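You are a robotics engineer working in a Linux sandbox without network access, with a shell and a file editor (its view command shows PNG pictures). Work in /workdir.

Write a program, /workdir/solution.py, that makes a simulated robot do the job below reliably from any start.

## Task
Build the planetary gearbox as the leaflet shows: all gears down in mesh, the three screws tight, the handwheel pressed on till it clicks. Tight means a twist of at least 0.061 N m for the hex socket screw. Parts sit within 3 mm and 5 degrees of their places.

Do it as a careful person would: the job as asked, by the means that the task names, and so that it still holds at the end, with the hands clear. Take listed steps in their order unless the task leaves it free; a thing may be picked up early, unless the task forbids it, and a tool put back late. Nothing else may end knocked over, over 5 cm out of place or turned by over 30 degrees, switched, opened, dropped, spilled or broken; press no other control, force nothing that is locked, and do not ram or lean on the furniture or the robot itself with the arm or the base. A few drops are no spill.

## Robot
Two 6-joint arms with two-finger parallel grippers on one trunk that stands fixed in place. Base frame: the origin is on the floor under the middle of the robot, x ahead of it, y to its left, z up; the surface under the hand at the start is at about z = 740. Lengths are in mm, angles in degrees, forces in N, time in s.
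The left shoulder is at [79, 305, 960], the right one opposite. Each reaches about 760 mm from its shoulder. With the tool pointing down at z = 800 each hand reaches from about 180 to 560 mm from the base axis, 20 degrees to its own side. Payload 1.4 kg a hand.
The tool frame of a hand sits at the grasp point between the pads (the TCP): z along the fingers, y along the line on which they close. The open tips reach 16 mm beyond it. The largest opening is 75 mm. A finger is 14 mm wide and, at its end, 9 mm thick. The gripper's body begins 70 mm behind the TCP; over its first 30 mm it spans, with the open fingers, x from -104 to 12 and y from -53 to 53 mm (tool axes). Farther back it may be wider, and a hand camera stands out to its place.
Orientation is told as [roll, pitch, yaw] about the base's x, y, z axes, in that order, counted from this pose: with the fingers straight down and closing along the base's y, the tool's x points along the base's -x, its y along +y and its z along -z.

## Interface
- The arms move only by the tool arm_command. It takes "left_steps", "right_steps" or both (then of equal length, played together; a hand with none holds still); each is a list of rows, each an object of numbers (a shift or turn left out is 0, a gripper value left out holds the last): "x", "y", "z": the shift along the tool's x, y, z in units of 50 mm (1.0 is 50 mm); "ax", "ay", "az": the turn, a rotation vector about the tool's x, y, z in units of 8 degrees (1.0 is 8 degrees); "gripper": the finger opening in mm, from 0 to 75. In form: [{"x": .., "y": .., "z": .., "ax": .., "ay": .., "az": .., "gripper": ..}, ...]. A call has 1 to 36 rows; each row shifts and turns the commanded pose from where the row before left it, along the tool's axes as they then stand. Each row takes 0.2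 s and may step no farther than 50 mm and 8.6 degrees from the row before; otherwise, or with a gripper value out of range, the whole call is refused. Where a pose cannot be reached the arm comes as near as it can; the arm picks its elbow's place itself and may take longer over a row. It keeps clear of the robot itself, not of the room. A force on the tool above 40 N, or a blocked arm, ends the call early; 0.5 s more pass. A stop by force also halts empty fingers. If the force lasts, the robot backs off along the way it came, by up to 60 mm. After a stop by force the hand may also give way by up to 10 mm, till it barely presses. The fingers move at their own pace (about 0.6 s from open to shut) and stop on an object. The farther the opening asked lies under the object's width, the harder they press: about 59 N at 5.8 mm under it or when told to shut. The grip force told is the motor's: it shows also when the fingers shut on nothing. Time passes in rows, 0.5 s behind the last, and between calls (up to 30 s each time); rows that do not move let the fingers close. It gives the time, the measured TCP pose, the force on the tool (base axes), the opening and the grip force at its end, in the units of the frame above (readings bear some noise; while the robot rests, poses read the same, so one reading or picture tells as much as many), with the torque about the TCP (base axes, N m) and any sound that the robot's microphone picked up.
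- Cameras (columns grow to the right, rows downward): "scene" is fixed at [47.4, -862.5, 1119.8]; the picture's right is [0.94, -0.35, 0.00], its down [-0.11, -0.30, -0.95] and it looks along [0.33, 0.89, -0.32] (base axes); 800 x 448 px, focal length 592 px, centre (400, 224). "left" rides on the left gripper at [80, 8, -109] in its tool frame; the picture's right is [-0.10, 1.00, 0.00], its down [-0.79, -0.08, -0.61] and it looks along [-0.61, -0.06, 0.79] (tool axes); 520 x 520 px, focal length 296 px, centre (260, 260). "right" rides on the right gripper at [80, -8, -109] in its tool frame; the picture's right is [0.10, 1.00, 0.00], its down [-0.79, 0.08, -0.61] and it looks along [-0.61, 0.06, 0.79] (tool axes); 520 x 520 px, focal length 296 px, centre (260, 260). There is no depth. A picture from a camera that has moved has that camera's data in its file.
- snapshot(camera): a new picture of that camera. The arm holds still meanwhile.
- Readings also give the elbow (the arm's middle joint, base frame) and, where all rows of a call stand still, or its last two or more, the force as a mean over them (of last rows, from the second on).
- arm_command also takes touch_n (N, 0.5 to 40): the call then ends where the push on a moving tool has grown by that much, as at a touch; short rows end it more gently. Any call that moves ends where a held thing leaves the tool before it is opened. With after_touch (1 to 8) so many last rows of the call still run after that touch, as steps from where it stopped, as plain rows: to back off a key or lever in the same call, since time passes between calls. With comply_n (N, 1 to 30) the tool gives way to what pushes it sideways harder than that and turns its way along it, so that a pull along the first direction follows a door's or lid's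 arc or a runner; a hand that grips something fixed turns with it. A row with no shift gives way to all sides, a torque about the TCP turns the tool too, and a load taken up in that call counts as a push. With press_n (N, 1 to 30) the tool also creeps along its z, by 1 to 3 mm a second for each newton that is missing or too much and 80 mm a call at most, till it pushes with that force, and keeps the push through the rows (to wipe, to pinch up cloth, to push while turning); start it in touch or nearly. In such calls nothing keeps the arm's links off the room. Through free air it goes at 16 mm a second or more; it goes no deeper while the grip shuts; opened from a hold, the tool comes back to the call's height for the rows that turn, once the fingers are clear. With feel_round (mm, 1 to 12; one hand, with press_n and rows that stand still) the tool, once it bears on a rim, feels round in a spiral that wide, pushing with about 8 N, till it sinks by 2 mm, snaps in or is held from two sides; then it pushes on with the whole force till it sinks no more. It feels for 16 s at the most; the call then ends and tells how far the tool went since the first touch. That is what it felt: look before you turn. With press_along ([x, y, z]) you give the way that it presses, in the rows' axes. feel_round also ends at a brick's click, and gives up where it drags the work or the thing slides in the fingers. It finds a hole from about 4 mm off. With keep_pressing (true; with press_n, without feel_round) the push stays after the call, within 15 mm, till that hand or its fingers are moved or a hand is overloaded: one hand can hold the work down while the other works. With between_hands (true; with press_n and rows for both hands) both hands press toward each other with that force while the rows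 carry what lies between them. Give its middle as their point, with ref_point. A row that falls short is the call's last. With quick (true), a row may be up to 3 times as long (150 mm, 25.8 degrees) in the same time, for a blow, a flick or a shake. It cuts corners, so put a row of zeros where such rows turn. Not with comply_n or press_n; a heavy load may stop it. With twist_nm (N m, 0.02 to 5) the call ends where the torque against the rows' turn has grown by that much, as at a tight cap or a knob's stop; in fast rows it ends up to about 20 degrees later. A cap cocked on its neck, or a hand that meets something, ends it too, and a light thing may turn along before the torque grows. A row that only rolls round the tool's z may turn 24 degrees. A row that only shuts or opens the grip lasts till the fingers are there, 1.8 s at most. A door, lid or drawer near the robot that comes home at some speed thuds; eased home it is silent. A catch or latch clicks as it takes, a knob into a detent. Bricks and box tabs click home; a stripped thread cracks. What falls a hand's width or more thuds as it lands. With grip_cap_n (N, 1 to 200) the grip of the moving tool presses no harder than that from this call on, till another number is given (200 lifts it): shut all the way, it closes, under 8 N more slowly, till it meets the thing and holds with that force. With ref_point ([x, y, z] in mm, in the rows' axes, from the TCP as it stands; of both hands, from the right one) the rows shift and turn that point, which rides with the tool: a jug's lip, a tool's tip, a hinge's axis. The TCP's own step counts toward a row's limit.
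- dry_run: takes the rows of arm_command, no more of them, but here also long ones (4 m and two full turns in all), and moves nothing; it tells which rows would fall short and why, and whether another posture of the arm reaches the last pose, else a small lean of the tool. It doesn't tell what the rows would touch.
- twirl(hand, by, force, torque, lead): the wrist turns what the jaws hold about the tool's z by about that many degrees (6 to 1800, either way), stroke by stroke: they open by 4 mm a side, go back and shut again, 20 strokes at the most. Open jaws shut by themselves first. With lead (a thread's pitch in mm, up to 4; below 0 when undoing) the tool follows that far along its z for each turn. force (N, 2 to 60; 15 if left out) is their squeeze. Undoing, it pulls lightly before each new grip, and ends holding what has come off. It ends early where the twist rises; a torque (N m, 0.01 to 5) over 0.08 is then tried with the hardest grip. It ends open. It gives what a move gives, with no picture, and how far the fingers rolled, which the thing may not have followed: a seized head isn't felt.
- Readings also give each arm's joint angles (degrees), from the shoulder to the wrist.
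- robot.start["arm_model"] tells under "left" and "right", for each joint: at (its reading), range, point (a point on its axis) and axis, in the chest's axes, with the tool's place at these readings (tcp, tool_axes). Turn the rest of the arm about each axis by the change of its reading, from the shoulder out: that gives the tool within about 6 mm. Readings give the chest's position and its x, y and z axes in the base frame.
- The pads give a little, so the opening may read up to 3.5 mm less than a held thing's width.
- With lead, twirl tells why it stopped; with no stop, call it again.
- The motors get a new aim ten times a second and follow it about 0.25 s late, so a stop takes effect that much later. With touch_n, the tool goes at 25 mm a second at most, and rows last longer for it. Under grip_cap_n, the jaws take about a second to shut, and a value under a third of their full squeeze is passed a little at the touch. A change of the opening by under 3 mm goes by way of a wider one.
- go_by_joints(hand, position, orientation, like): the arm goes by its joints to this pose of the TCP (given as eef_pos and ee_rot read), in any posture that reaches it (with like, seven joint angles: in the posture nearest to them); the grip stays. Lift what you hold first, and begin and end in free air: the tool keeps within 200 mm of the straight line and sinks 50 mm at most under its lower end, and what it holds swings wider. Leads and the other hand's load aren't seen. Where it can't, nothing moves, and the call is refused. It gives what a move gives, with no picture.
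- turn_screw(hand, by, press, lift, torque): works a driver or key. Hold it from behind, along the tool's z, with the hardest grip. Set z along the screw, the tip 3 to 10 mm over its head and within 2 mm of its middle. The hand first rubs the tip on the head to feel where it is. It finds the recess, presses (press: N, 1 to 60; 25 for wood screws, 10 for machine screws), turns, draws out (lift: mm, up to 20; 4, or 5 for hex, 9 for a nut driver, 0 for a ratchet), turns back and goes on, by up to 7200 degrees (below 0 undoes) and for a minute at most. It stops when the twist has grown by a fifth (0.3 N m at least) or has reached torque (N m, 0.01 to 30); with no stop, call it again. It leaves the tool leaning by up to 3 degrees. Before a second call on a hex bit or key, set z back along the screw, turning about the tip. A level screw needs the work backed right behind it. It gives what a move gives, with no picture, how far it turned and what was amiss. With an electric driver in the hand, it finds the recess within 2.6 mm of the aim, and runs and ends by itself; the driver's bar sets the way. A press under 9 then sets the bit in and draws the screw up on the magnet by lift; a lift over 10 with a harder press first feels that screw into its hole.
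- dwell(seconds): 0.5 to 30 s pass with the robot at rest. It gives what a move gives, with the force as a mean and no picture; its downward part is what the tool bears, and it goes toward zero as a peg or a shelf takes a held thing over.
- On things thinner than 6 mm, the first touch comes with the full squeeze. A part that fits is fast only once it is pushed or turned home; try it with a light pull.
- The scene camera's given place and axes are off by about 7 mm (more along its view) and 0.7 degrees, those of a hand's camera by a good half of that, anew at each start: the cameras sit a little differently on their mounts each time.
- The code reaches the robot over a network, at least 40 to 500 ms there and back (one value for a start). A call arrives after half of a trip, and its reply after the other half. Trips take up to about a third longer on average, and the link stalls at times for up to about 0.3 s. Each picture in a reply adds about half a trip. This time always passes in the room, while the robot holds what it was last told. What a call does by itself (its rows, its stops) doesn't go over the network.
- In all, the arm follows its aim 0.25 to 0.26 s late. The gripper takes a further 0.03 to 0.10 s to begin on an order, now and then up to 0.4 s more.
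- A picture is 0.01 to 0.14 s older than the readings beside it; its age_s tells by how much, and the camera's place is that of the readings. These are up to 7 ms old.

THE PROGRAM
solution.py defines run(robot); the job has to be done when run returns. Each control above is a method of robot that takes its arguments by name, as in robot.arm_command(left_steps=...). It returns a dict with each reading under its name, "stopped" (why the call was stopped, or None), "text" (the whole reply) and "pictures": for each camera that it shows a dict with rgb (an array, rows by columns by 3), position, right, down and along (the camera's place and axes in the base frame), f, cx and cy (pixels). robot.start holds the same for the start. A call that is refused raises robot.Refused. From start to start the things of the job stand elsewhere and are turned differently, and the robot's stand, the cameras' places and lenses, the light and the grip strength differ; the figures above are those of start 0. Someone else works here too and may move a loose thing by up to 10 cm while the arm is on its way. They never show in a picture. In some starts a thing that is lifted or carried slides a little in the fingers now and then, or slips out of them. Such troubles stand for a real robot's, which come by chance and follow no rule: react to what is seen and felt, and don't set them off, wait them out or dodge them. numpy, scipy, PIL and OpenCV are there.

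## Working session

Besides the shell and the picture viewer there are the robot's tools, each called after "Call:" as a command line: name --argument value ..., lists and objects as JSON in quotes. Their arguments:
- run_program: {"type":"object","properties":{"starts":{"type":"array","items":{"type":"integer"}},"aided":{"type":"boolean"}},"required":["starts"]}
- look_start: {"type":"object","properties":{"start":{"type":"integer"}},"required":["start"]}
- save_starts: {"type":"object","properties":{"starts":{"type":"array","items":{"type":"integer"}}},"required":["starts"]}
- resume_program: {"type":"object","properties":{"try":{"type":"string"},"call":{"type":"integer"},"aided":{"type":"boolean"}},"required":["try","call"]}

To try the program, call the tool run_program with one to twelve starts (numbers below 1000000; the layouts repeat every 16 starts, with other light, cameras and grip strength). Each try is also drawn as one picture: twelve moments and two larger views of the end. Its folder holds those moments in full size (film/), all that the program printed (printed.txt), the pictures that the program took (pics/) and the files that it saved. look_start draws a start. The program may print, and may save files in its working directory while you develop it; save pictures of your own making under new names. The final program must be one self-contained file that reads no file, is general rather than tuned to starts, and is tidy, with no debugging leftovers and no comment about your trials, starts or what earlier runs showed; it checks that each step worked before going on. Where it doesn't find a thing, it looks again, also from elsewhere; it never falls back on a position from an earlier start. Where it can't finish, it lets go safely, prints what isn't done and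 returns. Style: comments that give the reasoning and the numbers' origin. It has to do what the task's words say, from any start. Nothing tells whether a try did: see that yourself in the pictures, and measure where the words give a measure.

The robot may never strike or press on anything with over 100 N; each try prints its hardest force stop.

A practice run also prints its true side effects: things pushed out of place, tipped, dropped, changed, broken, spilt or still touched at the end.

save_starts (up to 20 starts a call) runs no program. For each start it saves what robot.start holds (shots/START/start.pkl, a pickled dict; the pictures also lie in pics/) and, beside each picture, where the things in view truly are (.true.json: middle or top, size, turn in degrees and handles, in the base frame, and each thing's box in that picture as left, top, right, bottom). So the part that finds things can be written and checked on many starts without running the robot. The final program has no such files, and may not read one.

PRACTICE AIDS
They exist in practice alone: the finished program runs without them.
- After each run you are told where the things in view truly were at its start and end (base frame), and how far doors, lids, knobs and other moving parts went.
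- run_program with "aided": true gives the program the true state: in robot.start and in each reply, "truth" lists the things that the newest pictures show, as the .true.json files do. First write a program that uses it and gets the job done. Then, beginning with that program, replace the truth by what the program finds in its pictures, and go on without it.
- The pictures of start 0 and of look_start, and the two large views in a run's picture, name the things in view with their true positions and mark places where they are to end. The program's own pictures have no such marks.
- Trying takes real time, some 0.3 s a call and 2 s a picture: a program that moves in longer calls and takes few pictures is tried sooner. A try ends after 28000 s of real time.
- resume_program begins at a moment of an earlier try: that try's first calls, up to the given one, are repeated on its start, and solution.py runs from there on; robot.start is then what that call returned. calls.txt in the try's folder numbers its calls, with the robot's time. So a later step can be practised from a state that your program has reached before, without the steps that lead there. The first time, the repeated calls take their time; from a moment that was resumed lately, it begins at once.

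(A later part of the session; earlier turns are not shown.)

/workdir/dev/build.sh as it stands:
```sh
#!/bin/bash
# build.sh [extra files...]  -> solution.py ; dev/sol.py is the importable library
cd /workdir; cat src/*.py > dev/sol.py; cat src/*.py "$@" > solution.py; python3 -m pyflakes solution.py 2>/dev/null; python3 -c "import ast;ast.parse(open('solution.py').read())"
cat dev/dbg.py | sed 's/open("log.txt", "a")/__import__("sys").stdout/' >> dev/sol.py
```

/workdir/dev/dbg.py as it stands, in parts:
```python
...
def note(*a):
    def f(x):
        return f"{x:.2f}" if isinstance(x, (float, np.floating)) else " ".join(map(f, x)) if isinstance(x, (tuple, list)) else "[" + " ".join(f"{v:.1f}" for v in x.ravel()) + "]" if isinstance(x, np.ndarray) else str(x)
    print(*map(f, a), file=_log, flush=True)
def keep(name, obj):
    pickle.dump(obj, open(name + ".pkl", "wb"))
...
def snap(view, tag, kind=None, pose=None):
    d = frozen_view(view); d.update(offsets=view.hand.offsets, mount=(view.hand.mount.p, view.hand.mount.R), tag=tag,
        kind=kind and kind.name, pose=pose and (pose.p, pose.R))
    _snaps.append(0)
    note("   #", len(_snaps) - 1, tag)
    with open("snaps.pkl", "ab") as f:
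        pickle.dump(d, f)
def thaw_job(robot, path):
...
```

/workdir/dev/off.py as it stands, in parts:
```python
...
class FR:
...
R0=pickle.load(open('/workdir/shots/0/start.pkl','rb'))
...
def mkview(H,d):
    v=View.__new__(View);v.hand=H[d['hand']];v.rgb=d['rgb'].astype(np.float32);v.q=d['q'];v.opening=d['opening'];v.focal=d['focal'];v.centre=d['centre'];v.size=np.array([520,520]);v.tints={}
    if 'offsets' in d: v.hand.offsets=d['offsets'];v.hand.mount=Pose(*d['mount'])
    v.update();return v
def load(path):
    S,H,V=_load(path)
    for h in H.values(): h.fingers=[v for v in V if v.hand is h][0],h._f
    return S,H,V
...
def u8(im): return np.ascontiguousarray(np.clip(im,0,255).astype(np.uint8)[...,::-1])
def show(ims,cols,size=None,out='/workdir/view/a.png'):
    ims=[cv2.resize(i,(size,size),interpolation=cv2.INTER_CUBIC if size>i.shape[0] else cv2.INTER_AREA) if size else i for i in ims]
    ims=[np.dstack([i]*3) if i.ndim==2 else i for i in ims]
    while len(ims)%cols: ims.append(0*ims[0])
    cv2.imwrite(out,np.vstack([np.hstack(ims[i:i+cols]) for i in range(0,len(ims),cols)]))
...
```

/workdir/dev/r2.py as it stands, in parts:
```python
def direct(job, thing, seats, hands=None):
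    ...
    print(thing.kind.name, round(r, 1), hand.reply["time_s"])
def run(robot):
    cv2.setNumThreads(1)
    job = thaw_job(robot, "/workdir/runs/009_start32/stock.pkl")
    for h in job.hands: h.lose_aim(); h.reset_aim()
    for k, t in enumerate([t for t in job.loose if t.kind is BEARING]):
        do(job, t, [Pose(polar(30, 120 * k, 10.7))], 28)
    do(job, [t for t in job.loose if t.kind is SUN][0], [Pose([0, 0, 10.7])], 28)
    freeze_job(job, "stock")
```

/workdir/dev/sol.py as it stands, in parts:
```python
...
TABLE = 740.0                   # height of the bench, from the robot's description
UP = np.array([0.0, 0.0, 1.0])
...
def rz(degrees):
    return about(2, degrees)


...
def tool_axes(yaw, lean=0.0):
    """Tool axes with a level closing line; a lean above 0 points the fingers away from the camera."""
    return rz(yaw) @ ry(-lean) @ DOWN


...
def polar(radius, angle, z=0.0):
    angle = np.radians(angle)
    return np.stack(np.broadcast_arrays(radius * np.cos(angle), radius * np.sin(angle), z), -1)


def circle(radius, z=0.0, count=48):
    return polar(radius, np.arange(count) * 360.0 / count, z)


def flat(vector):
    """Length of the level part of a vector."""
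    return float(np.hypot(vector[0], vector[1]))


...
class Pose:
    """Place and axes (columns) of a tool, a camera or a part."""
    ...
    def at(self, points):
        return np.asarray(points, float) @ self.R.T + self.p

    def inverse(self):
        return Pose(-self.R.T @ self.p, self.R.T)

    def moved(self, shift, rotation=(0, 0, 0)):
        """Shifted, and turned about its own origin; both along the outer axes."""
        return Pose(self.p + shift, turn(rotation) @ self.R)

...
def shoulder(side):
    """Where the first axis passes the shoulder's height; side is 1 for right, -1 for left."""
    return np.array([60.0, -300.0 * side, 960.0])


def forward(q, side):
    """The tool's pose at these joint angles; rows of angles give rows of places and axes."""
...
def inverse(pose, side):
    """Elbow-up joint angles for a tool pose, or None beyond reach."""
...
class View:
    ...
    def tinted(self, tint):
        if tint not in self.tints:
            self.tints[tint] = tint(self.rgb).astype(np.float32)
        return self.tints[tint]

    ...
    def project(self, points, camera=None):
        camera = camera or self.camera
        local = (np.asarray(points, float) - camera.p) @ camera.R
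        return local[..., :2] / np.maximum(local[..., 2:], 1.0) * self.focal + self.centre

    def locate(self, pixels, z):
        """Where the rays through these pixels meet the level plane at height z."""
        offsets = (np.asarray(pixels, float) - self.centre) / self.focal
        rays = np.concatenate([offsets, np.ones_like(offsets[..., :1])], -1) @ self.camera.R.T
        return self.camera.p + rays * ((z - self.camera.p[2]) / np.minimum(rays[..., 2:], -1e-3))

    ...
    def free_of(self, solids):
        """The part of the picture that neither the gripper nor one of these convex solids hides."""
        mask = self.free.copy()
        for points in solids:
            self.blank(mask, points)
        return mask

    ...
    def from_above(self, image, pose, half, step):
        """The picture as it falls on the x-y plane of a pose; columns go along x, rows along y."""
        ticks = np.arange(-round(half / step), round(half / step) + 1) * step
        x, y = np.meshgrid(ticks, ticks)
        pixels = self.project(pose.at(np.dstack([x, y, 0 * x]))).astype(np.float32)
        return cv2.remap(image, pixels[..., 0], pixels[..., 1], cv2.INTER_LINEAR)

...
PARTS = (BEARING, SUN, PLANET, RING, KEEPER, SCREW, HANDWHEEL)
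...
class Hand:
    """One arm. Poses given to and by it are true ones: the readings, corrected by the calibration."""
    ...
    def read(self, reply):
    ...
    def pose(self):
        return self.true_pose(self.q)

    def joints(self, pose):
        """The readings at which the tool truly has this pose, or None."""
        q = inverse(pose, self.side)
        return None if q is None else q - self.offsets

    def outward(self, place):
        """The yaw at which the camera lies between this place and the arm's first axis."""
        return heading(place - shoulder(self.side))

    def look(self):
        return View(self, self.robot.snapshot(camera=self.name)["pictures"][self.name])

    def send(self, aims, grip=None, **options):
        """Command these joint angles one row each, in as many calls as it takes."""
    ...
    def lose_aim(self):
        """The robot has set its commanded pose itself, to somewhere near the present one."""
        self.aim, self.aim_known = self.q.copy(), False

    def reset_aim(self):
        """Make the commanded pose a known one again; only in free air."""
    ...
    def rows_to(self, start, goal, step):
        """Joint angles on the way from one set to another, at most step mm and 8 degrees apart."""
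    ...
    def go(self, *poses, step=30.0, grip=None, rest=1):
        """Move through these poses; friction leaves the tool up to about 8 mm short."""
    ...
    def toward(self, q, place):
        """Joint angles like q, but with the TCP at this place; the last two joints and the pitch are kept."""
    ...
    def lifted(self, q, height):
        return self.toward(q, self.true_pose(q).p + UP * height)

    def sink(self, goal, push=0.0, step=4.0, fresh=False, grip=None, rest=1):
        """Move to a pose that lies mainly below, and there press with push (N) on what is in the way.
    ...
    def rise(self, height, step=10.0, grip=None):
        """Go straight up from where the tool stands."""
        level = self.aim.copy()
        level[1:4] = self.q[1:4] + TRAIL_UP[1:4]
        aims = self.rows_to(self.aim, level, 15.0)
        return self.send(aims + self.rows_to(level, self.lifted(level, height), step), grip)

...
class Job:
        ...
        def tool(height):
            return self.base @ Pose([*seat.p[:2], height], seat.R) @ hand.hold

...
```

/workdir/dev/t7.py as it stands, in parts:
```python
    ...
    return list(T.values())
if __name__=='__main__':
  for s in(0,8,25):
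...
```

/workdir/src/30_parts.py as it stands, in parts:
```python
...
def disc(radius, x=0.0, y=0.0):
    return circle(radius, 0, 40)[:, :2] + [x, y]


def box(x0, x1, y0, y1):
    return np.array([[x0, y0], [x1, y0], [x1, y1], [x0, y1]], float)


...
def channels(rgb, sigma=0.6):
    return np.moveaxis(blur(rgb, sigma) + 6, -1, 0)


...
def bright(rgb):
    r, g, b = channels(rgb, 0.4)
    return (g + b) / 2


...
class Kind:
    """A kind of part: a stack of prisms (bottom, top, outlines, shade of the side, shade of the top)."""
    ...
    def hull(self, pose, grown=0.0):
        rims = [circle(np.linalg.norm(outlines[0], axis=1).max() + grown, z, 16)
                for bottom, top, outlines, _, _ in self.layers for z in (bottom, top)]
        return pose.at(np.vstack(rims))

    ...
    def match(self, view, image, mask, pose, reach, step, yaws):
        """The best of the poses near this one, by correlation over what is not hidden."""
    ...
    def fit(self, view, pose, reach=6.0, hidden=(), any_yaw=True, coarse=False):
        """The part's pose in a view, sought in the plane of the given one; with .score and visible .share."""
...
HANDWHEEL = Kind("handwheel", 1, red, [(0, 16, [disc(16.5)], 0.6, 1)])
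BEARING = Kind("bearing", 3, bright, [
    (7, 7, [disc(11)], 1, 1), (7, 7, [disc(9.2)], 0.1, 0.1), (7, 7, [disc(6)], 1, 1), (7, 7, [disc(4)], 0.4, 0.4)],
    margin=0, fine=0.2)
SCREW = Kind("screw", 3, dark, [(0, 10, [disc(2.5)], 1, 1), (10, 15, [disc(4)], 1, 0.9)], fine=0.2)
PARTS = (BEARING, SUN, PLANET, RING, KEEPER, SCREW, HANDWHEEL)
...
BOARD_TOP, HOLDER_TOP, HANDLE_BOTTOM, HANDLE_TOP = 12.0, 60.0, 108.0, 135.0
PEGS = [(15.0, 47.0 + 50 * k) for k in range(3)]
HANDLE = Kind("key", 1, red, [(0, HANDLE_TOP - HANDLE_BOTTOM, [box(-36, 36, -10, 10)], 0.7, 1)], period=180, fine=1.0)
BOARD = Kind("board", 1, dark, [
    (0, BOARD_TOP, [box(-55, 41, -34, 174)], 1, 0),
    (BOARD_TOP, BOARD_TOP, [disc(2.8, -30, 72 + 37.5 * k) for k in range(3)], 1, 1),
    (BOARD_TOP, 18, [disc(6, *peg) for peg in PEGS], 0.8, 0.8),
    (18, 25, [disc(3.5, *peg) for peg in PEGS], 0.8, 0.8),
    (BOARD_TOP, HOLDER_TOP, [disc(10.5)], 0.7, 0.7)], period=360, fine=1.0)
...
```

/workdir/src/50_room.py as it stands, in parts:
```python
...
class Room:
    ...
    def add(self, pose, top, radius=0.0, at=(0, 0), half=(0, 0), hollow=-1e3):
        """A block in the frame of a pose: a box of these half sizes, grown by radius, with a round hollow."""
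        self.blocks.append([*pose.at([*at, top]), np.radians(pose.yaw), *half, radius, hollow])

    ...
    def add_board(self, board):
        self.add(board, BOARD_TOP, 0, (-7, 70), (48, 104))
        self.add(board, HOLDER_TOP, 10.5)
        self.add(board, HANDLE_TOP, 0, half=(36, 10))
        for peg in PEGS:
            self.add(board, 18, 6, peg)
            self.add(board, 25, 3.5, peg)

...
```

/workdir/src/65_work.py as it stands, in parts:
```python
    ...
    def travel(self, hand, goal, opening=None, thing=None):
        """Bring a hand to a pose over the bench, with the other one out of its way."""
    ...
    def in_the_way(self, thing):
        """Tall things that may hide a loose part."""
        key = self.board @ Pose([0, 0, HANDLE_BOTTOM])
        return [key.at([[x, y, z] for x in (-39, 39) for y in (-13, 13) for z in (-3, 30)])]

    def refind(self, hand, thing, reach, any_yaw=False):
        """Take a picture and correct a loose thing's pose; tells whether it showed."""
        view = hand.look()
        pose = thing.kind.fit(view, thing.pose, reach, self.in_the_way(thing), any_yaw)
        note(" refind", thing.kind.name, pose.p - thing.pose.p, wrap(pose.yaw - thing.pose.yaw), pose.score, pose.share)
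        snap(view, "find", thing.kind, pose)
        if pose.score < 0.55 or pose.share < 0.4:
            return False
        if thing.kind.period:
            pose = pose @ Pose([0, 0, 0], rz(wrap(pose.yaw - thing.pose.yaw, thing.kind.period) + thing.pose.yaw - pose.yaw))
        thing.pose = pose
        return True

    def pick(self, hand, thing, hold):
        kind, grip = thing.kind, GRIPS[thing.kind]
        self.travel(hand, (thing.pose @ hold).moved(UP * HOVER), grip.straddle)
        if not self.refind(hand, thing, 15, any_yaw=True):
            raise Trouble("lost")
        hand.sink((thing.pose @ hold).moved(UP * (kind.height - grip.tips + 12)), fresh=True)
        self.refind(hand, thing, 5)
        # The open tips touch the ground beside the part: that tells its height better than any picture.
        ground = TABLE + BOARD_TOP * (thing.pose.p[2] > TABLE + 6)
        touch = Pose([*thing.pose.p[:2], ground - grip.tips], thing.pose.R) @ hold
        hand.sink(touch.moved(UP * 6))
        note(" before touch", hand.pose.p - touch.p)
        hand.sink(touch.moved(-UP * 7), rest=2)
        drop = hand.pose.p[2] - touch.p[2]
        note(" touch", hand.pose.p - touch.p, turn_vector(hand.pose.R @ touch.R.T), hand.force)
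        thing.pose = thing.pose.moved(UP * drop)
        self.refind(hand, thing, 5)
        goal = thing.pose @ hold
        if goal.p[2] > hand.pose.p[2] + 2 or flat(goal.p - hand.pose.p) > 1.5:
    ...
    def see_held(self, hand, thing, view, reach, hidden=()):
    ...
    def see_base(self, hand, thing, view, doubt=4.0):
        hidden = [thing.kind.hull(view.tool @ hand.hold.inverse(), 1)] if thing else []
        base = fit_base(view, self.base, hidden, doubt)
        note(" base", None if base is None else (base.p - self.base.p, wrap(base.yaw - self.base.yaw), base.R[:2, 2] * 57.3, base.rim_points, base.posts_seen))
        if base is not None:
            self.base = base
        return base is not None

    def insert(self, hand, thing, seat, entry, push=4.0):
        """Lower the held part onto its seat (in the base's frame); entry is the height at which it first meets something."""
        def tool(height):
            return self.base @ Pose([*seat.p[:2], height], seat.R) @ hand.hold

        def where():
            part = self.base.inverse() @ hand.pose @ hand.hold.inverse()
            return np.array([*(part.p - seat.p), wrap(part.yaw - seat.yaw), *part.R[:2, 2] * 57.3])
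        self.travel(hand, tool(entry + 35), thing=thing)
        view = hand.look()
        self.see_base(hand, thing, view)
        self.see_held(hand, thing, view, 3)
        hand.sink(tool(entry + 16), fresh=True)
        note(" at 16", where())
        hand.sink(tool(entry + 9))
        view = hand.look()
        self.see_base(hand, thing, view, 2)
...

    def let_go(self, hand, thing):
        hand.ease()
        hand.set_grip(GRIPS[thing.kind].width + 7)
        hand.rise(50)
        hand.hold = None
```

```bash
cd /workdir && grep -v "#" runs/010_start32/log.txt | cut -c1-120; cat > dev/sn.py <<'E'
from off import *
K={k.name:k for k in PARTS}
def snaps(run):
    out=[];f=open(f'/workdir/runs/{run}/snaps.pkl','rb')
    while 1:
        try: out.append(pickle.load(f))
        except EOFError: return out
def sview(d):
    H={n:Hand(FR(R0),n) for n in('left','right')};return mkview(H,d)
def crop(d,w=130,S=300,draw=True,at=None):
    v=sview(d);pose=Pose(*d['pose']) if d['pose'] else None;k=K.get(d['kind'])
    c=v.project(at if at is not None else pose.at([0,0,k.height/2]) if pose else v.tool.at([0,0,30]))
    M=np.array([[-S/w,0,S/2+c[0]*S/w],[0,-S/w,S/2+c[1]*S/w]]);im=cv2.warpAffine(u8(v.rgb),M,(S,S),flags=cv2.INTER_CUBIC)
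    if pose and draw:
        for b,t,O,_,_ in k.layers:
            for o in O:
                p=v.project(pose.at(np.column_stack([o,0*o[:,0]+t])))@M[:,:2].T+M[:,2]
                for x,y in p[::max(1,len(p)//20) if len(p)<60 else 1]: cv2.circle(im,(int(round(x)),int(round(y))),0,(0,255,0),2 if len(p)<60 else 1)
    return im
if __name__=='__main__':
    D=snaps(sys.argv[1]);w=int(sys.argv[2]);S=int(sys.argv[3]);ims=[]
    idx=[i for a in sys.argv[5:] for i in (range(int(a.split('-')[0]),int(a.split('-')[-1])+1))]
    for i in idx:
        if i>=len(D): continue
        im=crop(D[i],w,S);cv2.putText(im,f"{i} {D[i]['tag']}",(3,14),0,.5,(0,255,255),1);ims.append(im)
    show(ims,int(sys.argv[4]))
E
cd dev; python3 sn.py 010_start32 130 220 7 0-20
```

```text
== bearing 0.00 right 0 [421.4 -204.4 752.0] [30.0 0.0 10.7]
 refind bearing [-1.9 1.0 0.0] 0.00 0.82 1.00
 refind bearing [-0.0 0.2 0.0] 0.00 0.75 1.00
 before touch [-0.4 0.3 7.2]
 touch [-0.3 0.4 -1.3] [0.3 -0.2 -0.3] [0.3 0.3 5.8]
 refind bearing [0.5 -0.0 0.0] 0.00 0.66 1.00
 at grasp [0.8 0.5 -0.2]
 shut 20.20 [0.2 -0.5 -0.2]
 held [-1.1 0.3 16.7] [-0.9 -0.1 0.0] 0.00 0.66 0.81 20.20
 held [-1.0 0.3 16.7] [0.1 0.0 -0.0] 0.00 0.61 0.81 20.20
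 base [-0.3 0.8 1.1] -0.09 [0.0 -0.2] 75 3
 held [-1.0 0.1 16.7] [-0.1 -0.2 0.0] 0.00 0.61 0.80 20.20
 at 16 [-0.1 0.7 31.6 0.2 0.1 -0.1]
 base [-0.7 -0.8 -0.6] -0.02 [0.1 -0.1] 69 2
 held [-1.1 0.1 16.7] [-0.0 0.0 0.0] 0.00 0.63 0.80 20.20
 at 9 [1.9 0.5 27.0 0.3 -0.2 0.1]
 at 5 [0.2 -0.0 21.8 0.2 -0.2 0.1]
 base [-0.1 0.3 -0.1] 0.02 [0.3 -0.2] 74 2
 at 1.5 [0.3 -0.2 19.2 0.1 -0.2 0.2]
 base [-0.5 0.4 -1.5] 0.02 [0.3 -0.2] 76 2
 held [-1.0 0.0 16.7] [0.0 -0.1 -0.0] 0.00 0.64 0.80 20.20
 down [0.2 0.3 11.6 0.3 -0.1 0.2] [0.6 -0.2 15.8]
== bearing 0.02 right 0 [393.1 -247.7 752.0] [-15.0 26.0 10.7]
 refind bearing [-2.4 0.3 0.0] 0.00 0.89 1.00
 refind bearing [-0.5 0.1 0.0] 0.00 0.83 1.00
 before touch [0.4 0.1 6.2]
 touch [-0.5 0.0 -1.5] [0.1 0.1 -0.4] [-1.7 -0.2 5.9]
 refind bearing [0.4 -0.0 0.0] 0.00 0.75 1.00
 at grasp [1.0 -0.0 -0.5]
 shut 20.60 [1.2 -0.3 -0.1]
 held [-1.8 -0.1 16.6] [-0.6 -0.4 -0.0] 0.00 0.76 0.81 20.60
 held [-1.8 -0.1 16.6] [-0.0 0.0 -0.0] 0.00 0.72 0.81 20.60
 base [1.5 -1.0 2.1] 0.33 [0.3 -0.1] 80 3
 held [-1.9 -0.1 16.6] [-0.1 -0.0 -0.0] 0.00 0.66 0.81 20.60
 at 16 [-0.1 0.4 30.9 0.0 0.2 -0.1]
 base [-0.6 -0.6 -0.4] -0.27 [0.5 -0.2] 83 2
 held [-1.9 -0.0 16.6] [-0.0 0.1 -0.0] 0.00 0.70 0.81 20.60
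 at 9 [-0.7 0.2 26.6 0.4 0.6 0.0]
 at 5 [1.0 0.3 22.4 0.5 0.4 0.0]
 base [-0.1 0.4 -0.0] 0.35 [0.4 -0.1] 81 1
 at 1.5 [0.9 0.2 18.7 0.1 0.2 -0.1]
 base [-0.0 -0.2 -2.1] -0.19 [0.4 -0.2] 76 1
 held [-2.3 0.0 16.6] [-0.3 0.1 -0.0] 0.00 0.63 0.81 20.50
 down [1.6 0.3 17.4 0.1 0.2 0.0] [-1.8 0.4 22.4]
== bearing 5.11 right -14 [390.3 -299.2 752.0] [-15.0 -26.0 10.7]
 refind bearing [-1.4 -2.2 0.0] 0.00 0.91 1.00
 refind bearing [-0.1 0.1 0.0] 0.00 0.80 1.00
 before touch [0.7 0.4 7.3]
 touch [0.6 -1.6 5.9] [-0.9 -0.3 0.2] [-6.8 3.5 14.8]
 refind bearing [0.8 -3.0 0.0] 0.00 0.60 1.00
 at grasp [-1.0 -0.5 -1.3]
 shut 0.10 [-0.5 -4.1 -1.3]
 held [-1.9 3.1 18.4] [-1.2 -1.2 -0.3] 0.00 0.89 0.25 0.10
 held [0.1 -0.5 19.0] [2.0 -3.6 0.6] 0.00 0.18 0.35 0.10
 base [-1.7 0.6 3.0] -0.11 [0.4 0.2] 91 2
 held [-1.3 7.5 18.5] [0.6 4.4 0.1] 0.00 0.21 0.44 0.10
 at 16 [-0.5 1.8 32.5 0.1 -0.0 0.2]
 base [-0.2 -0.2 0.1] -0.01 [0.4 0.2] 90 2
 held [-4.1 4.4 17.8] [-2.2 1.3 -0.6] 0.00 0.23 0.20 0.10
 at 9 [-0.1 1.0 24.8 -0.1 0.1 0.1]
 at 5 [0.3 0.8 23.1 -0.1 0.0 0.1]
 base [-0.0 -0.2 -0.1] 0.08 [0.4 0.2] 91 2
 at 1.5 [0.9 0.8 19.3 -0.2 -0.1 0.2]
 base [0.6 1.1 -2.5] 0.09 [0.2 0.2] 88 2
 held [-5.0 5.0 17.6] [-3.1 1.9 -0.8] 0.00 0.21 0.20 0.10
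 down [0.8 0.4 15.7 -0.7 0.2 -0.5] [0.2 -0.8 15.8]
== sun gear 0.09 right 0 [482.6 -412.0 740.0] [0.0 0.0 10.7]
 refind sun gear [2.1 -1.8 0.0] 14.25 0.90 1.00
 refind sun gear [0.2 -1.2 0.0] -0.47 0.88 1.00
 before touch [-0.1 -1.0 3.9]
 touch [1.1 -0.8 -1.3] [-0.2 -0.3 0.6] [-1.9 0.4 3.2]
 refind sun gear [-0.3 1.0 0.0] 0.43 0.86 1.00
 refind sun gear [0.5 -0.3 0.0] -0.79 0.87 0.98
 at grasp [-0.6 0.6 -0.3]
 shut 8.30 [-0.4 0.2 1.0]
 held [0.1 -0.2 32.0] [-0.2 -0.1 -0.0] -1.26 0.85 0.54 8.30
 held [0.4 -0.0 32.0] [0.3 0.1 0.0] -0.11 0.82 0.55 8.30
 base [2.1 -0.1 1.8] -0.16 [0.2 -0.2] 87 2
 held [0.5 -0.1 32.0] [0.1 -0.1 0.0] 0.57 0.80 0.55 8.30
 at 16 [0.4 -0.1 31.4 -0.1 -0.2 0.0]
 base [-0.8 -0.6 -0.3] -0.03 [0.3 -0.2] 85 2
 held [0.5 -0.1 32.0] [0.0 0.1 -0.0] 0.13 0.82 0.55 8.30
 at 9 [1.6 -0.2 27.1 0.1 -0.2 0.1]
 at 5 [0.9 -0.2 21.6 0.1 -0.3 0.1]
 base [0.1 -0.2 0.1] -0.02 [0.3 -0.1] 89 2
 at 1.5 [0.6 -0.1 18.5 0.1 -0.3 0.1]
 base [-0.3 0.0 -1.3] -0.02 [0.3 -0.2] 83 2
 held [0.2 -0.1 32.0] [-0.3 0.0 -0.0] -0.75 0.83 0.54 8.30
 down [-1.2 -0.4 5.6 -0.7 0.2 0.2] [-1.3 -1.7 13.2]
```

View /workdir/view/a.png

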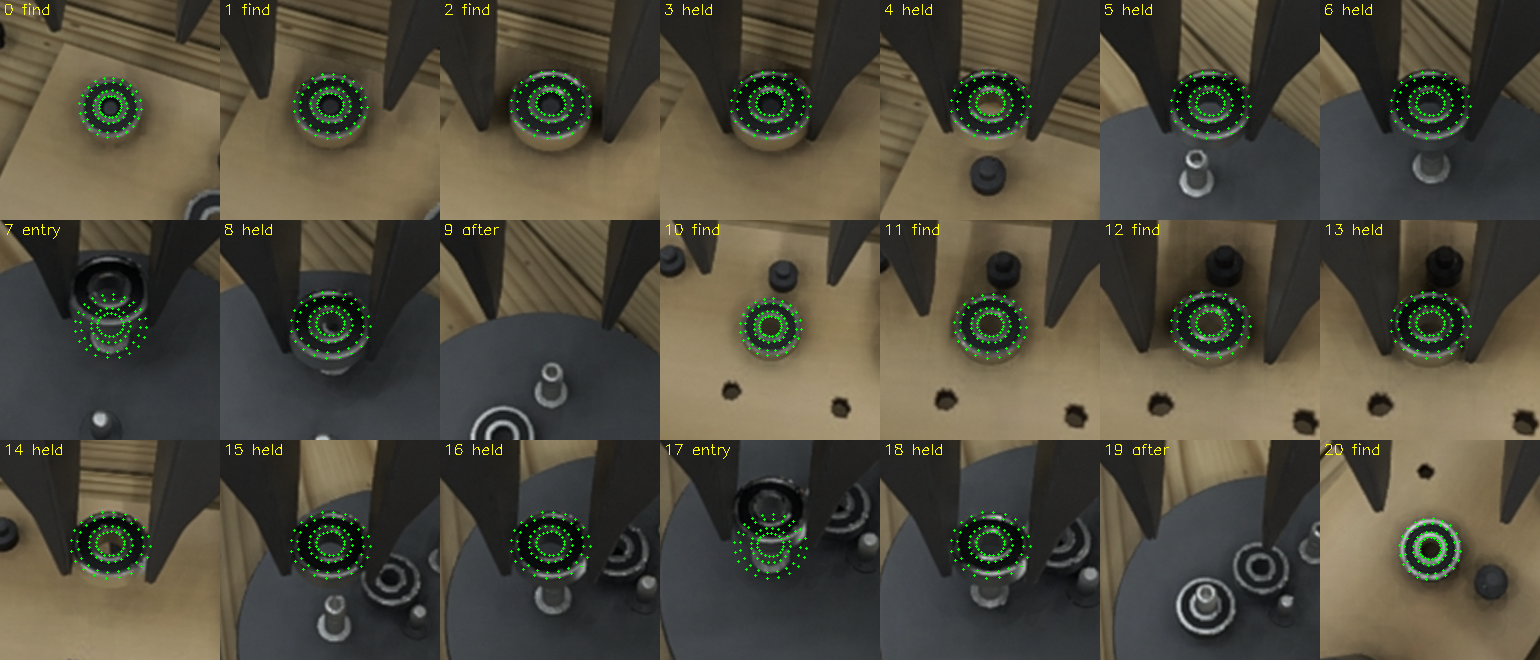

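```bash
cd /workdir
python3 - <<'E'
s=open('src/30_parts.py').read()
s=s.replace("PEGS = [(15.0, 47.0 + 50 * k) for k in range(3)]","PEGS = [(15.0, 55.0 + 46 * k) for k in range(3)]")
s=s.replace("box(-55, 41, -34, 174)","box(-57, 39, -33, 176)").replace("disc(2.8, -30, 72 + 37.5 * k)","disc(2.8, -31, 75 + 38 * k)")
s=s.replace("(18, 25, [disc(3.5, *peg)","(18, 23, [disc(3.5, *peg)")
s=s.replace('''    (7, 7, [disc(11)], 1, 1), (7, 7, [disc(9.2)], 0.1, 0.1), (7, 7, [disc(6)], 1, 1), (7, 7, [disc(4)], 0.4, 0.4)],
''','''    (0, 7, [disc(11)], 0.5, 0.5), (7, 7, [disc(10.5)], 1, 1), (7, 7, [disc(9.1)], 0.1, 0.1), (7, 7, [disc(6)], 1, 1),
    (7, 7, [disc(4.4)], 0.4, 0.4)],
''')
open('src/30_parts.py','w').write(s)
s=open('src/50_room.py').read()
s=s.replace("(-7, 70), (48, 104)","(-9, 71.5), (48, 104.5)").replace("self.add(board, 25, 3.5, peg)","self.add(board, 23, 3.5, peg)")
open('src/50_room.py','w').write(s)
E
dev/build.sh; cd dev; cat > t11.py <<'E'
from sn import *
D=snaps('010_start32');ims=[]
for i in (0,1,2,4,10,11,12,14,15,16,20,21):
    d=D[i];v=sview(d);p=Pose(*d['pose'])
    if i<9: 
        c=v.project(p.at([0,0,7]));p=Pose(v.locate(c,p.p[2]+13)-UP*7,p.R)
    q=BEARING.fit(v,p,3);im=v.from_above(v.rgb,q@Pose([0,0,7]),14,.1);g=im[...,1:].mean(2)
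    r=np.hypot(*np.meshgrid(*[np.arange(-140,141)*.1]*2))
    if i in(1,4,11,16,20):print(i,round(q.score,2),q.p-p.p,' '.join(f"{g[abs(r-a)<.25].mean():.0f}" for a in np.arange(2,13.1,.5)))
    ims.append(top(u8(im*1.5)))
show(ims,6,200)
E
python3 t11.py
```

```text
1 0.75 [-0.12 -0.07  0.  ] 34 25 19 30 56 73 76 66 46 31 28 28 27 28 43 65 77 72 63 60 60 60 60
4 0.6 [-0.11 -0.06  0.  ] 62 63 64 58 56 68 81 64 35 23 22 21 21 21 31 53 73 69 59 59 61 59 58
11 0.71 [0.06 0.02 0.  ] 35 35 38 48 65 77 78 67 47 32 29 29 28 31 46 65 76 71 62 58 58 61 65
16 0.63 [ 0.04 -0.05 -0.  ] 37 36 37 40 43 44 47 42 26 13 10 9 9 12 25 45 59 58 52 50 49 47 45
20 0.88 [-0.05  0.03  0.  ] 22 24 32 54 100 143 158 135 85 46 36 36 35 39 69 123 156 140 98 72 68 71 73
```

View /workdir/view/a.png

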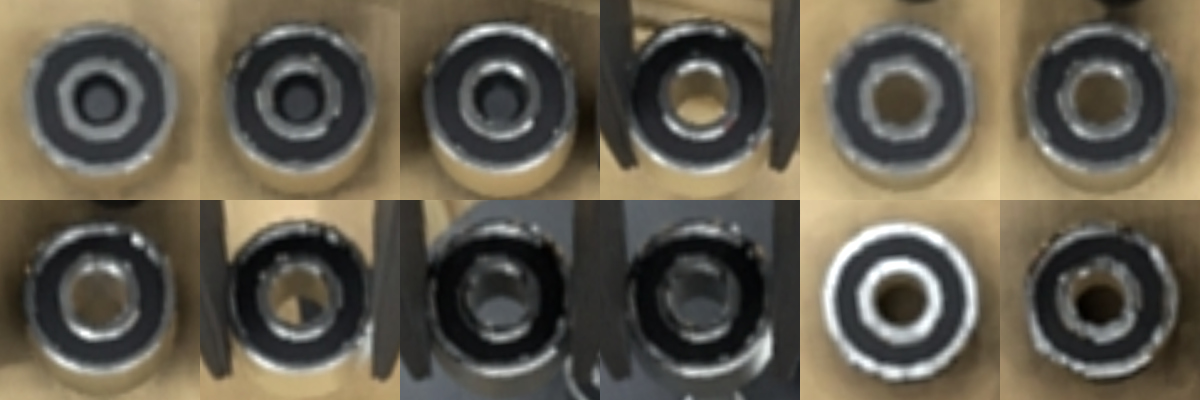

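```bash
cd /workdir && python3 - <<'E'
s=open('src/30_parts.py').read()
a=s.index('BEARING = Kind(');b=s.index('SCREW = Kind(')
s=s[:a]+'''# A bearing's steel mirrors its surroundings; the dark seal between its rings is what shows steadily.
BEARING = Kind("bearing", 3, bright, [(7, 7, [disc(11), disc(4.2)], 1, 1), (7, 7, [disc(9.25), disc(6)], 0.2, 0.2)],
               margin=0, fine=0.2)
'''+s[b:]
s=s.replace('''    r, g, b = channels(rgb, 0.4)
    return (g + b) / 2
''','''    return np.log(channels(rgb, 0.4).mean(0) / 6)
''')
s=s.replace("for z in (bottom, top)]","for z in (0 if bottom == top else bottom, top)]")
open('src/30_parts.py','w').write(s)
s=open('src/65_work.py').read()
s=s.replace('''        thing.pose = pose
        return True
''','''        thing.pose = pose
        if thing.kind is BEARING:
            self.refind_board(view, thing)
        return True

    def refind_board(self, view, thing):
        """A bearing on the board may lie flat, sit on a peg or lean on a peg's shoulder."""
        if not -30 < self.board.inverse().at(thing.pose.p)[1] < 180:
            return
        mask = view.free_of(self.in_the_way(thing) + [BEARING.hull(thing.pose, 1)]).astype(np.float32)
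        board = BOARD.match(view, view.tinted(dark), mask, self.board, 5, 1.0, [-1, 0, 1])
        note(" board", board.p - self.board.p, board.yaw - self.board.yaw, board.score, board.share)
        if board.score > 0.5:
            self.board = board
        seen = view.project(thing.pose.at([0, 0, 7]))
        if flat(self.peg_offset(view.locate(seen, TABLE + 25))) < 5 and thing.pose.p[2] < TABLE + 15:
            thing.pose = Pose(view.locate(seen, TABLE + 25) - UP * 7, thing.pose.R)

    def peg_offset(self, place):
        return min((place - self.board.at([*peg, 0]) for peg in PEGS), key=flat)
''')
s=s.replace('''        ground = TABLE + BOARD_TOP * (thing.pose.p[2] > TABLE + 6)
''','''        ground = TABLE + BOARD_TOP * (thing.pose.p[2] > TABLE + 6)
''')
s=s.replace('''    def insert(self, hand, thing, seat, entry, push=4.0):''','''    def insert(self, hand, thing, seat, entry, push=4.0, off=np.zeros(3), again=False):''')
s=s.replace('''            return self.base @ Pose([*seat.p[:2], height], seat.R) @ hand.hold
''','''            return (self.base @ Pose([*seat.p[:2], height], seat.R) @ hand.hold).moved(off)
''')
a=s.index("        self.travel(hand, tool(entry + 35)");b=s.index("    def let_go(")
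s=s[:a]+'''        if not again:
            self.travel(hand, tool(entry + 35), thing=thing)
            view = hand.look()
            self.see_base(hand, thing, view)
            self.see_held(hand, thing, view, 3)
        hand.sink(tool(entry + 14), fresh=True)
        a = where()
        hand.sink(tool(entry + 9))
        view = hand.look()
        self.see_base(hand, thing, view, 2)
        self.see_held(hand, thing, view, 2)
        b = where()
        hand.sink(tool(entry + 5))
        c = where()
        hand.sink(tool(entry + 1.5))
        view = hand.look()
        self.see_base(hand, thing, view, 2)
        snap(view, "entry", thing.kind, self.base @ seat)
        note(" @ stages", a[:3], b[:3], c[:3], where())
        hand.sink(tool(entry - 3), push=push, step=3, rest=3)
        note(" @ in", where(), hand.force)
        if where()[2] + seat.p[2] > entry - 4:
            r = hand.send([hand.aim] * 2, press_n=8, feel_round=3)
            note(" @ felt", where(), r["text"].split("\\n")[0][:300], r["stopped"])
            print(r["text"][:1500] if not hasattr(self, "told") else "", end=""); self.told = 1
        else:
            hand.sink(tool(seat.p[2]), push=push, step=3, rest=3)
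        view = hand.look()
        self.see_base(hand, thing, view, 2)
        self.see_held(hand, thing, view, 2)
        note(" @ down", where(), hand.force)
        return where()[2]

'''+s[b:]
open('src/65_work.py','w').write(s)
s=open('dev/r2.py').read()
open('dev/common.py','w').write(s[:s.index("def run(")])
open('dev/r2.py','w').write('''def run(robot):
    cv2.setNumThreads(1)
    job = thaw_job(robot, "/workdir/runs/009_start32/stock.pkl")
    for h in job.hands: h.lose_aim(); h.reset_aim()
    thing = job.loose[0]
    c, hand, hold, thing.pose, seat, lean = direct(job, thing, [Pose(polar(30, 0, 10.7))])
    job.pick(hand, thing, hold)
    for k, (u, v) in enumerate([(0, 0), (0, 1), (0, -1.5), (0, 2), (1, 0), (-1, 0), (2, 0), (-2.5, 0), (0, 0)]):
        off = rz(hand.outward(job.base.p)) @ [u, v, 0]
        note("== off", u, v, job.base.R.T @ off)
        if k: hand.rise(48); hand.reset_aim()
        job.insert(hand, thing, seat, 28, 4, off, k > 0)
    job.let_go(hand, thing)
''')
E
dev/build.sh dev/dbg.py dev/common.py dev/r2.py
```

```text
(no output)
```

Call:
resume_program --try "009_start32" --call 64

```text
start 32: the program ran to its end; ended at 312 s after 119 calls; force stops 0; side effects: none; picture: runs/011_start32/film.png
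truly, at the start (base frame, mm): gearbox base middle [278.0, -87.0, 754.0], turned -42.0 degrees; ball bearing middle [435.0, -194.0, 761.0], turned -90.0 degrees; planet gear middle [556.0, 236.0, 747.0], turned 148.0 degrees; ball bearing middle [412.0, -239.0, 755.0], turned -126.0 degrees; planet gear middle [356.0, 292.0, 747.0], turned -170.0 degrees; ball bearing middle [410.0, -290.0, 755.0], turned -114.0 degrees; planet gear middle [422.0, -78.0, 747.0], turned 123.0 degrees; sun gear middle [510.0, -401.0, 759.0], turned 83.0 degrees; ring gear middle [319.0, 171.0, 747.0], turned -108.0 degrees; three-armed keeper middle [482.0, 54.0, 744.0], turned -51.0 degrees; hex socket screw middle [454.0, -136.0, 747.0], turned 66.0 degrees; hex socket screw middle [467.0, 129.0, 747.0], turned -154.0 degrees; hex socket screw middle [326.0, -407.0, 747.0], turned 27.0 degrees; handwheel middle [310.0, -266.0, 748.0], turned 153.0 degrees; tee handle hex key middle [420.0, -341.0, 813.0], turned 0.0 degrees; planetary gearbox leaflet middle [667.0, -130.0, 873.0], turned -88.0 degrees
truly, at the end (base frame, mm): gearbox base middle [279.0, -85.0, 754.0], turned -41.0 degrees; ball bearing middle [299.0, -62.0, 754.0], turned -56.0 degrees; planet gear middle [556.0, 236.0, 747.0], turned 148.0 degrees; ball bearing middle [412.0, -239.0, 755.0], turned -126.0 degrees; planet gear middle [356.0, 292.0, 747.0], turned -170.0 degrees; ball bearing middle [410.0, -290.0, 755.0], turned -114.0 degrees; planet gear middle [422.0, -78.0, 747.0], turned 123.0 degrees; sun gear middle [510.0, -401.0, 759.0], turned 83.0 degrees; ring gear middle [319.0, 171.0, 747.0], turned -108.0 degrees; three-armed keeper middle [482.0, 54.0, 744.0], turned -51.0 degrees; hex socket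 screw middle [454.0, -136.0, 747.0], turned 66.0 degrees; hex socket screw middle [467.0, 129.0, 747.0], turned -154.0 degrees; hex socket screw middle [326.0, -407.0, 747.0], turned 27.0 degrees; handwheel middle [310.0, -266.0, 748.0], turned 153.0 degrees; model plinth middle [371.0, 462.0, 749.0], turned -90.0 degrees; tee handle hex key middle [420.0, -341.0, 813.0], turned 0.0 degrees
time_s: 179.3
left_eef_pos: [263.3, 379.2, 947.3]
left_ee_rot: [-2.8, -0.4, 3.2]
left_force: [0.2, -0.6, -1.0]
left_mean force: [0.02, 0.01, -0.04]
left_moment: [-0.02, -0.01, 0.03]
left_opening: 0.0
left_finger_force: 45.6
left_joint angles: [-20.1, -1.6, 0.0, 113.6, 68.5, 87.2, -16.9]
left_elbow: [74.3, 303.0, 1224.4]
right_eef_pos: [291.4, -45.7, 783.8]
right_ee_rot: [0.4, -4.0, 49.0]
right_force: [-0.7, -2.5, 8.2]
right_mean force: [-0.47, -0.14, 9.76]
right_moment: [-0.05, 0.01, 0.05]
right_opening: 20.1
right_finger_force: 59.3
right_joint angles: [47.7, 34.4, 0.0, 106.2, 35.4, 89.5, -1.4]
right_elbow: [176.1, -172.8, 1176.0]
right joints allow a turn about the tool's z of: [120.0, -120.0]
the right tool went since the first touch: [0.2, 0.1, -0.1]
chest position: [-0.2, -0.0, 960.0]
chest axes: [[1.0, 0.0, 0.0001], [0.0, 1.0, 0.0], [-0.0001, 0.0, 1.0]]
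```

```bash
cd /workdir && head -22 runs/011_start32/log.txt | grep -v "#" | cut -c1-120; grep -E "==|@" runs/011_start32/log.txt | cut -c1-250
```

```text
 refind bearing [-2.0 0.9 0.0] 0.00 0.87 1.00
 board [3.2 -0.4 0.0] -0.32 0.54 0.25
 refind bearing [-0.9 0.0 0.0] 0.00 0.86 1.00
 board [-5.2 -4.8 0.0] -1.00 0.00 0.18
 before touch [-1.0 -1.3 6.9]
 touch [0.0 0.0 -1.4] [0.0 -0.1 -0.5] [-0.7 -1.1 5.5]
 refind bearing [-0.0 0.5 0.0] 0.00 0.75 1.00
 board [-5.2 -4.8 0.0] -1.00 0.00 0.15
 refind bearing [0.3 -0.4 0.0] 0.00 0.88 1.00
 board [-5.2 -4.8 0.0] -1.00 0.00 0.17
 at grasp [0.3 -0.5 1.0]
 shut 20.10 [0.2 -0.5 1.3]
 held [-0.3 -0.1 15.2] [-0.2 -0.6 0.0] 0.00 0.79 0.77 20.10
 held [-0.3 -0.1 15.2] [-0.0 0.0 0.0] 0.00 0.75 0.77 20.10
== off 0 0 [0.0 0.0 0.0]
 base [-0.5 0.7 1.1] -0.04 [0.1 -0.1] 69 2
== off 0 0 [0.0 0.0 0.0]
 @ stages [0.4 0.6 29.9] [-2.4 0.8 25.6] [-2.1 0.5 20.7] [-1.7 -0.1 18.1 0.3 1.2 0.0]
 @ in [-0.2 -0.7 7.9 0.1 1.3 0.2] [-0.1 0.7 1.0]
 @ down [-0.4 -0.5 0.8 0.3 1.4 0.4] [-1.2 -3.0 8.0]
== off 0 1 [0.0 1.0 -0.0]
 @ stages [2.1 1.1 30.2] [-1.3 0.3 25.7] [-2.0 2.1 21.5] [-1.3 1.6 18.2 -0.6 0.5 0.0]
 @ in [-1.2 1.9 16.9 -0.6 0.6 -0.1] [-2.0 -2.1 9.7]
 @ felt [-0.8 1.8 17.0 -1.8 0.3 0.3] time_s: 179.3 None
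 @ down [-1.2 1.3 18.0 -1.7 0.4 0.3] [-0.7 -2.5 8.2]
== off 0 -1.50 [-0.0 -1.5 0.0]
 @ stages [0.5 -2.0 30.5] [-0.4 -1.2 25.2] [-0.4 -1.6 21.8] [-0.6 -1.6 18.7 0.2 0.3 0.2]
 @ in [-0.5 -1.4 3.9 0.2 0.4 0.1] [0.1 -0.3 0.1]
 @ down [-0.6 -1.0 0.5 0.1 0.4 0.1] [-0.8 -1.3 8.3]
== off 0 2 [0.0 2.0 -0.0]
 @ stages [-1.8 3.3 28.8] [-1.2 3.5 25.2] [-2.8 2.6 21.4] [-2.0 1.9 18.7 0.1 1.0 0.2]
 @ in [0.5 2.2 17.1 -0.1 1.2 0.1] [-2.2 -3.8 7.8]
 @ felt [1.1 1.9 17.0 -0.9 0.4 1.0] time_s: 222.8 None
 @ down [1.1 1.4 17.9 -0.7 0.4 1.1] [-1.4 -3.2 7.9]
== off 1 0 [1.0 0.0 -0.0]
 @ stages [1.1 -0.1 31.7] [-0.0 0.9 24.6] [-2.0 0.5 21.5] [-1.9 1.2 18.3 -0.1 0.9 -0.4]
 @ in [-1.3 0.9 16.9 -0.2 1.6 -0.4] [-3.6 -2.4 8.3]
 @ felt [-0.8 0.8 1.0 -0.2 0.4 -0.5] time_s: 249.1 stopped in row 2 (right hand): it sank and bears again, or is held from two sides; the commanded pose is now the measured one
 @ down [-0.7 -0.4 0.8 -0.5 0.5 -0.4] [-0.3 0.7 0.9]
== off -1 0 [-1.0 0.0 0.0]
 @ stages [-0.7 1.0 29.5] [-3.7 0.4 26.3] [-4.5 0.5 21.1] [-2.3 0.3 18.4 0.0 1.1 0.0]
 @ in [-0.2 -0.8 7.0 -0.2 1.2 0.1] [0.2 0.4 0.8]
 @ down [-0.7 -0.8 0.5 -0.1 1.2 0.2] [-1.8 -3.3 9.0]
== off 2 0 [2.0 -0.0 -0.0]
 @ stages [1.8 -0.0 30.7] [2.4 0.3 25.8] [0.3 -0.8 21.3] [-1.4 -0.6 17.3 0.0 0.7 0.3]
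 @ in [-0.0 -0.6 3.6 0.1 1.3 0.3] [0.0 -2.3 1.5]
 @ down [-0.5 -0.6 0.9 0.1 1.6 0.5] [-2.0 -3.7 7.7]
== off -2.50 0 [-2.5 0.0 0.0]
 @ stages [-2.6 -1.1 29.6] [-3.3 -0.1 25.0] [-2.9 -0.1 23.6] [-2.4 -0.2 19.1 -0.0 0.3 -0.3]
 @ in [-0.5 -0.8 2.8 0.1 0.2 -0.1] [1.0 0.2 1.2]
 @ down [-0.9 -0.7 0.9 0.1 0.0 0.0] [1.4 -1.5 8.2]
== off 0 0 [0.0 0.0 0.0]
 @ stages [0.7 0.2 30.1] [-0.1 0.4 25.5] [-3.6 0.4 19.4] [-0.9 0.2 17.9 -0.0 0.7 -0.4]
 @ in [-0.5 -0.5 5.5 -0.1 0.9 -0.2] [-1.9 -0.7 0.4]
 @ down [-0.4 -0.9 0.7 -0.2 1.0 -0.0] [0.3 -0.7 7.8]
```

```bash
cd /workdir
cat > dev/r3.py <<'E'
def run(robot):
    job = thaw_job(robot, "/workdir/runs/009_start32/stock.pkl")
    h = job.hands[0]; h.lose_aim(); h.reset_aim()
    L = []; rng = np.random.default_rng(0)
    for name, p, swing in (("a", [265, -90, 815], 0), ("b", [430, -60, 815], 60)):
        P = Pose(p, tool_axes(h.outward(np.array(p)) + swing))
        h.go(P.moved(UP * 50))
        q0 = h.joints(P)
        def rec(tag): L.append((name, tag, h.aim.copy(), h.q + [h.play, 0, 0, 0, 0, 0]))
        def tgt(): return h.toward(q0, P.p + [*rng.uniform(-1.5, 1.5, 2), 0])
        for step, H in ((2, 30), (4, 30), (8, 30), (4, 15)):
            for k in range(4):
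                q = tgt(); up = h.lifted(q, H + 10)
                h.send(h.rows_to(h.aim, up, 12) + [up])
                h.send(h.rows_to(up, q, step) + [q]); rec(f"down{step}_{H}")
        for per, A, N in ((1, 2.0, 16), (2, 1.6, 24), (1, 3.0, 24)):
            for k in range(5):
                q = tgt()
                h.send([q + np.array([.5, 1, -1, .8, .6, .6]) * A * (1 - i / N) * (-1) ** (i // per) for i in range(N)] + [q]); rec(f"dith{per}_{A}")
        for A in (0.7, 1.2):
            up = h.lifted(q0, 34); h.send(h.rows_to(h.aim, up, 12) + [up]); last = up
            for k in range(6):
                q = h.lifted(q0, 20 - 4 * k); rows = [last + (q - last) * min(1, (i + 1) / 5) + np.array([0, 0, -1, 1, 0, 0]) * A * min(1, (10 - i) / 6) * (-1) ** i for i in range(10)]
                h.send(rows + [q]); rec(f"creep{A}"); last = q
    keep("L", L)
E
dev/build.sh dev/dbg.py dev/r3.py; cat > dev/t12.py <<'E'
from off import *
from collections import defaultdict
L=pickle.load(open(f'/workdir/runs/{sys.argv[1]}/L.pkl','rb'));G=defaultdict(list)
for n,t,a,q in L:
    d=rz(-q[0])@(forward(q,1).p-forward(a,1).p);G[n,t].append(np.r_[a-q,d])
for k,v in G.items():
    v=np.array(v);print(*k,'lag',v[:,:6].mean(0),'sd',v[:,:6].std(0),'rad',np.round(v[:,6],1),'tan sd %.2f z %.1f %.2f'%(v[:,7].std(),v[:,8].mean(),v[:,8].std()))
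E
```

```text
(no output)
```

Call:
resume_program --try "009_start32" --call 64

```text
start 32: the program ran to its end; ended at 496 s after 125 calls; force stops 0; side effects: none; picture: runs/012_start32/film.png
truly, at the start (base frame, mm): gearbox base middle [278.0, -87.0, 754.0], turned -42.0 degrees; ball bearing middle [435.0, -194.0, 761.0], turned -90.0 degrees; planet gear middle [556.0, 236.0, 747.0], turned 148.0 degrees; ball bearing middle [412.0, -239.0, 755.0], turned -126.0 degrees; planet gear middle [356.0, 292.0, 747.0], turned -170.0 degrees; ball bearing middle [410.0, -290.0, 755.0], turned -114.0 degrees; planet gear middle [422.0, -78.0, 747.0], turned 123.0 degrees; sun gear middle [510.0, -401.0, 759.0], turned 83.0 degrees; ring gear middle [319.0, 171.0, 747.0], turned -108.0 degrees; three-armed keeper middle [482.0, 54.0, 744.0], turned -51.0 degrees; hex socket screw middle [454.0, -136.0, 747.0], turned 66.0 degrees; hex socket screw middle [467.0, 129.0, 747.0], turned -154.0 degrees; hex socket screw middle [326.0, -407.0, 747.0], turned 27.0 degrees; handwheel middle [310.0, -266.0, 748.0], turned 153.0 degrees; tee handle hex key middle [420.0, -341.0, 813.0], turned 0.0 degrees; planetary gearbox leaflet middle [667.0, -130.0, 873.0], turned -88.0 degrees
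truly, at the end (base frame, mm): gearbox base middle [278.0, -87.0, 754.0], turned -42.0 degrees; ball bearing middle [435.0, -194.0, 761.0], turned -90.0 degrees; planet gear middle [556.0, 236.0, 747.0], turned 148.0 degrees; ball bearing middle [412.0, -239.0, 755.0], turned -126.0 degrees; planet gear middle [356.0, 292.0, 747.0], turned -170.0 degrees; ball bearing middle [410.0, -290.0, 755.0], turned -114.0 degrees; planet gear middle [422.0, -78.0, 747.0], turned 123.0 degrees; sun gear middle [510.0, -401.0, 759.0], turned 83.0 degrees; ring gear middle [319.0, 171.0, 747.0], turned -108.0 degrees; three-armed keeper middle [482.0, 54.0, 744.0], turned -51.0 degrees; hex socket screw middle [467.0, 129.0, 747.0], turned -154.0 degrees; hex socket screw middle [326.0, -407.0, 747.0], turned 27.0 degrees; handwheel middle [310.0, -266.0, 748.0], turned 153.0 degrees; planetary gearbox leaflet middle [667.0, -130.0, 873.0], turned -88.0 degrees; model plinth middle [371.0, 462.0, 749.0], turned -90.0 degrees; tee handle hex key middle [420.0, -341.0, 813.0], turned 0.0 degrees
```

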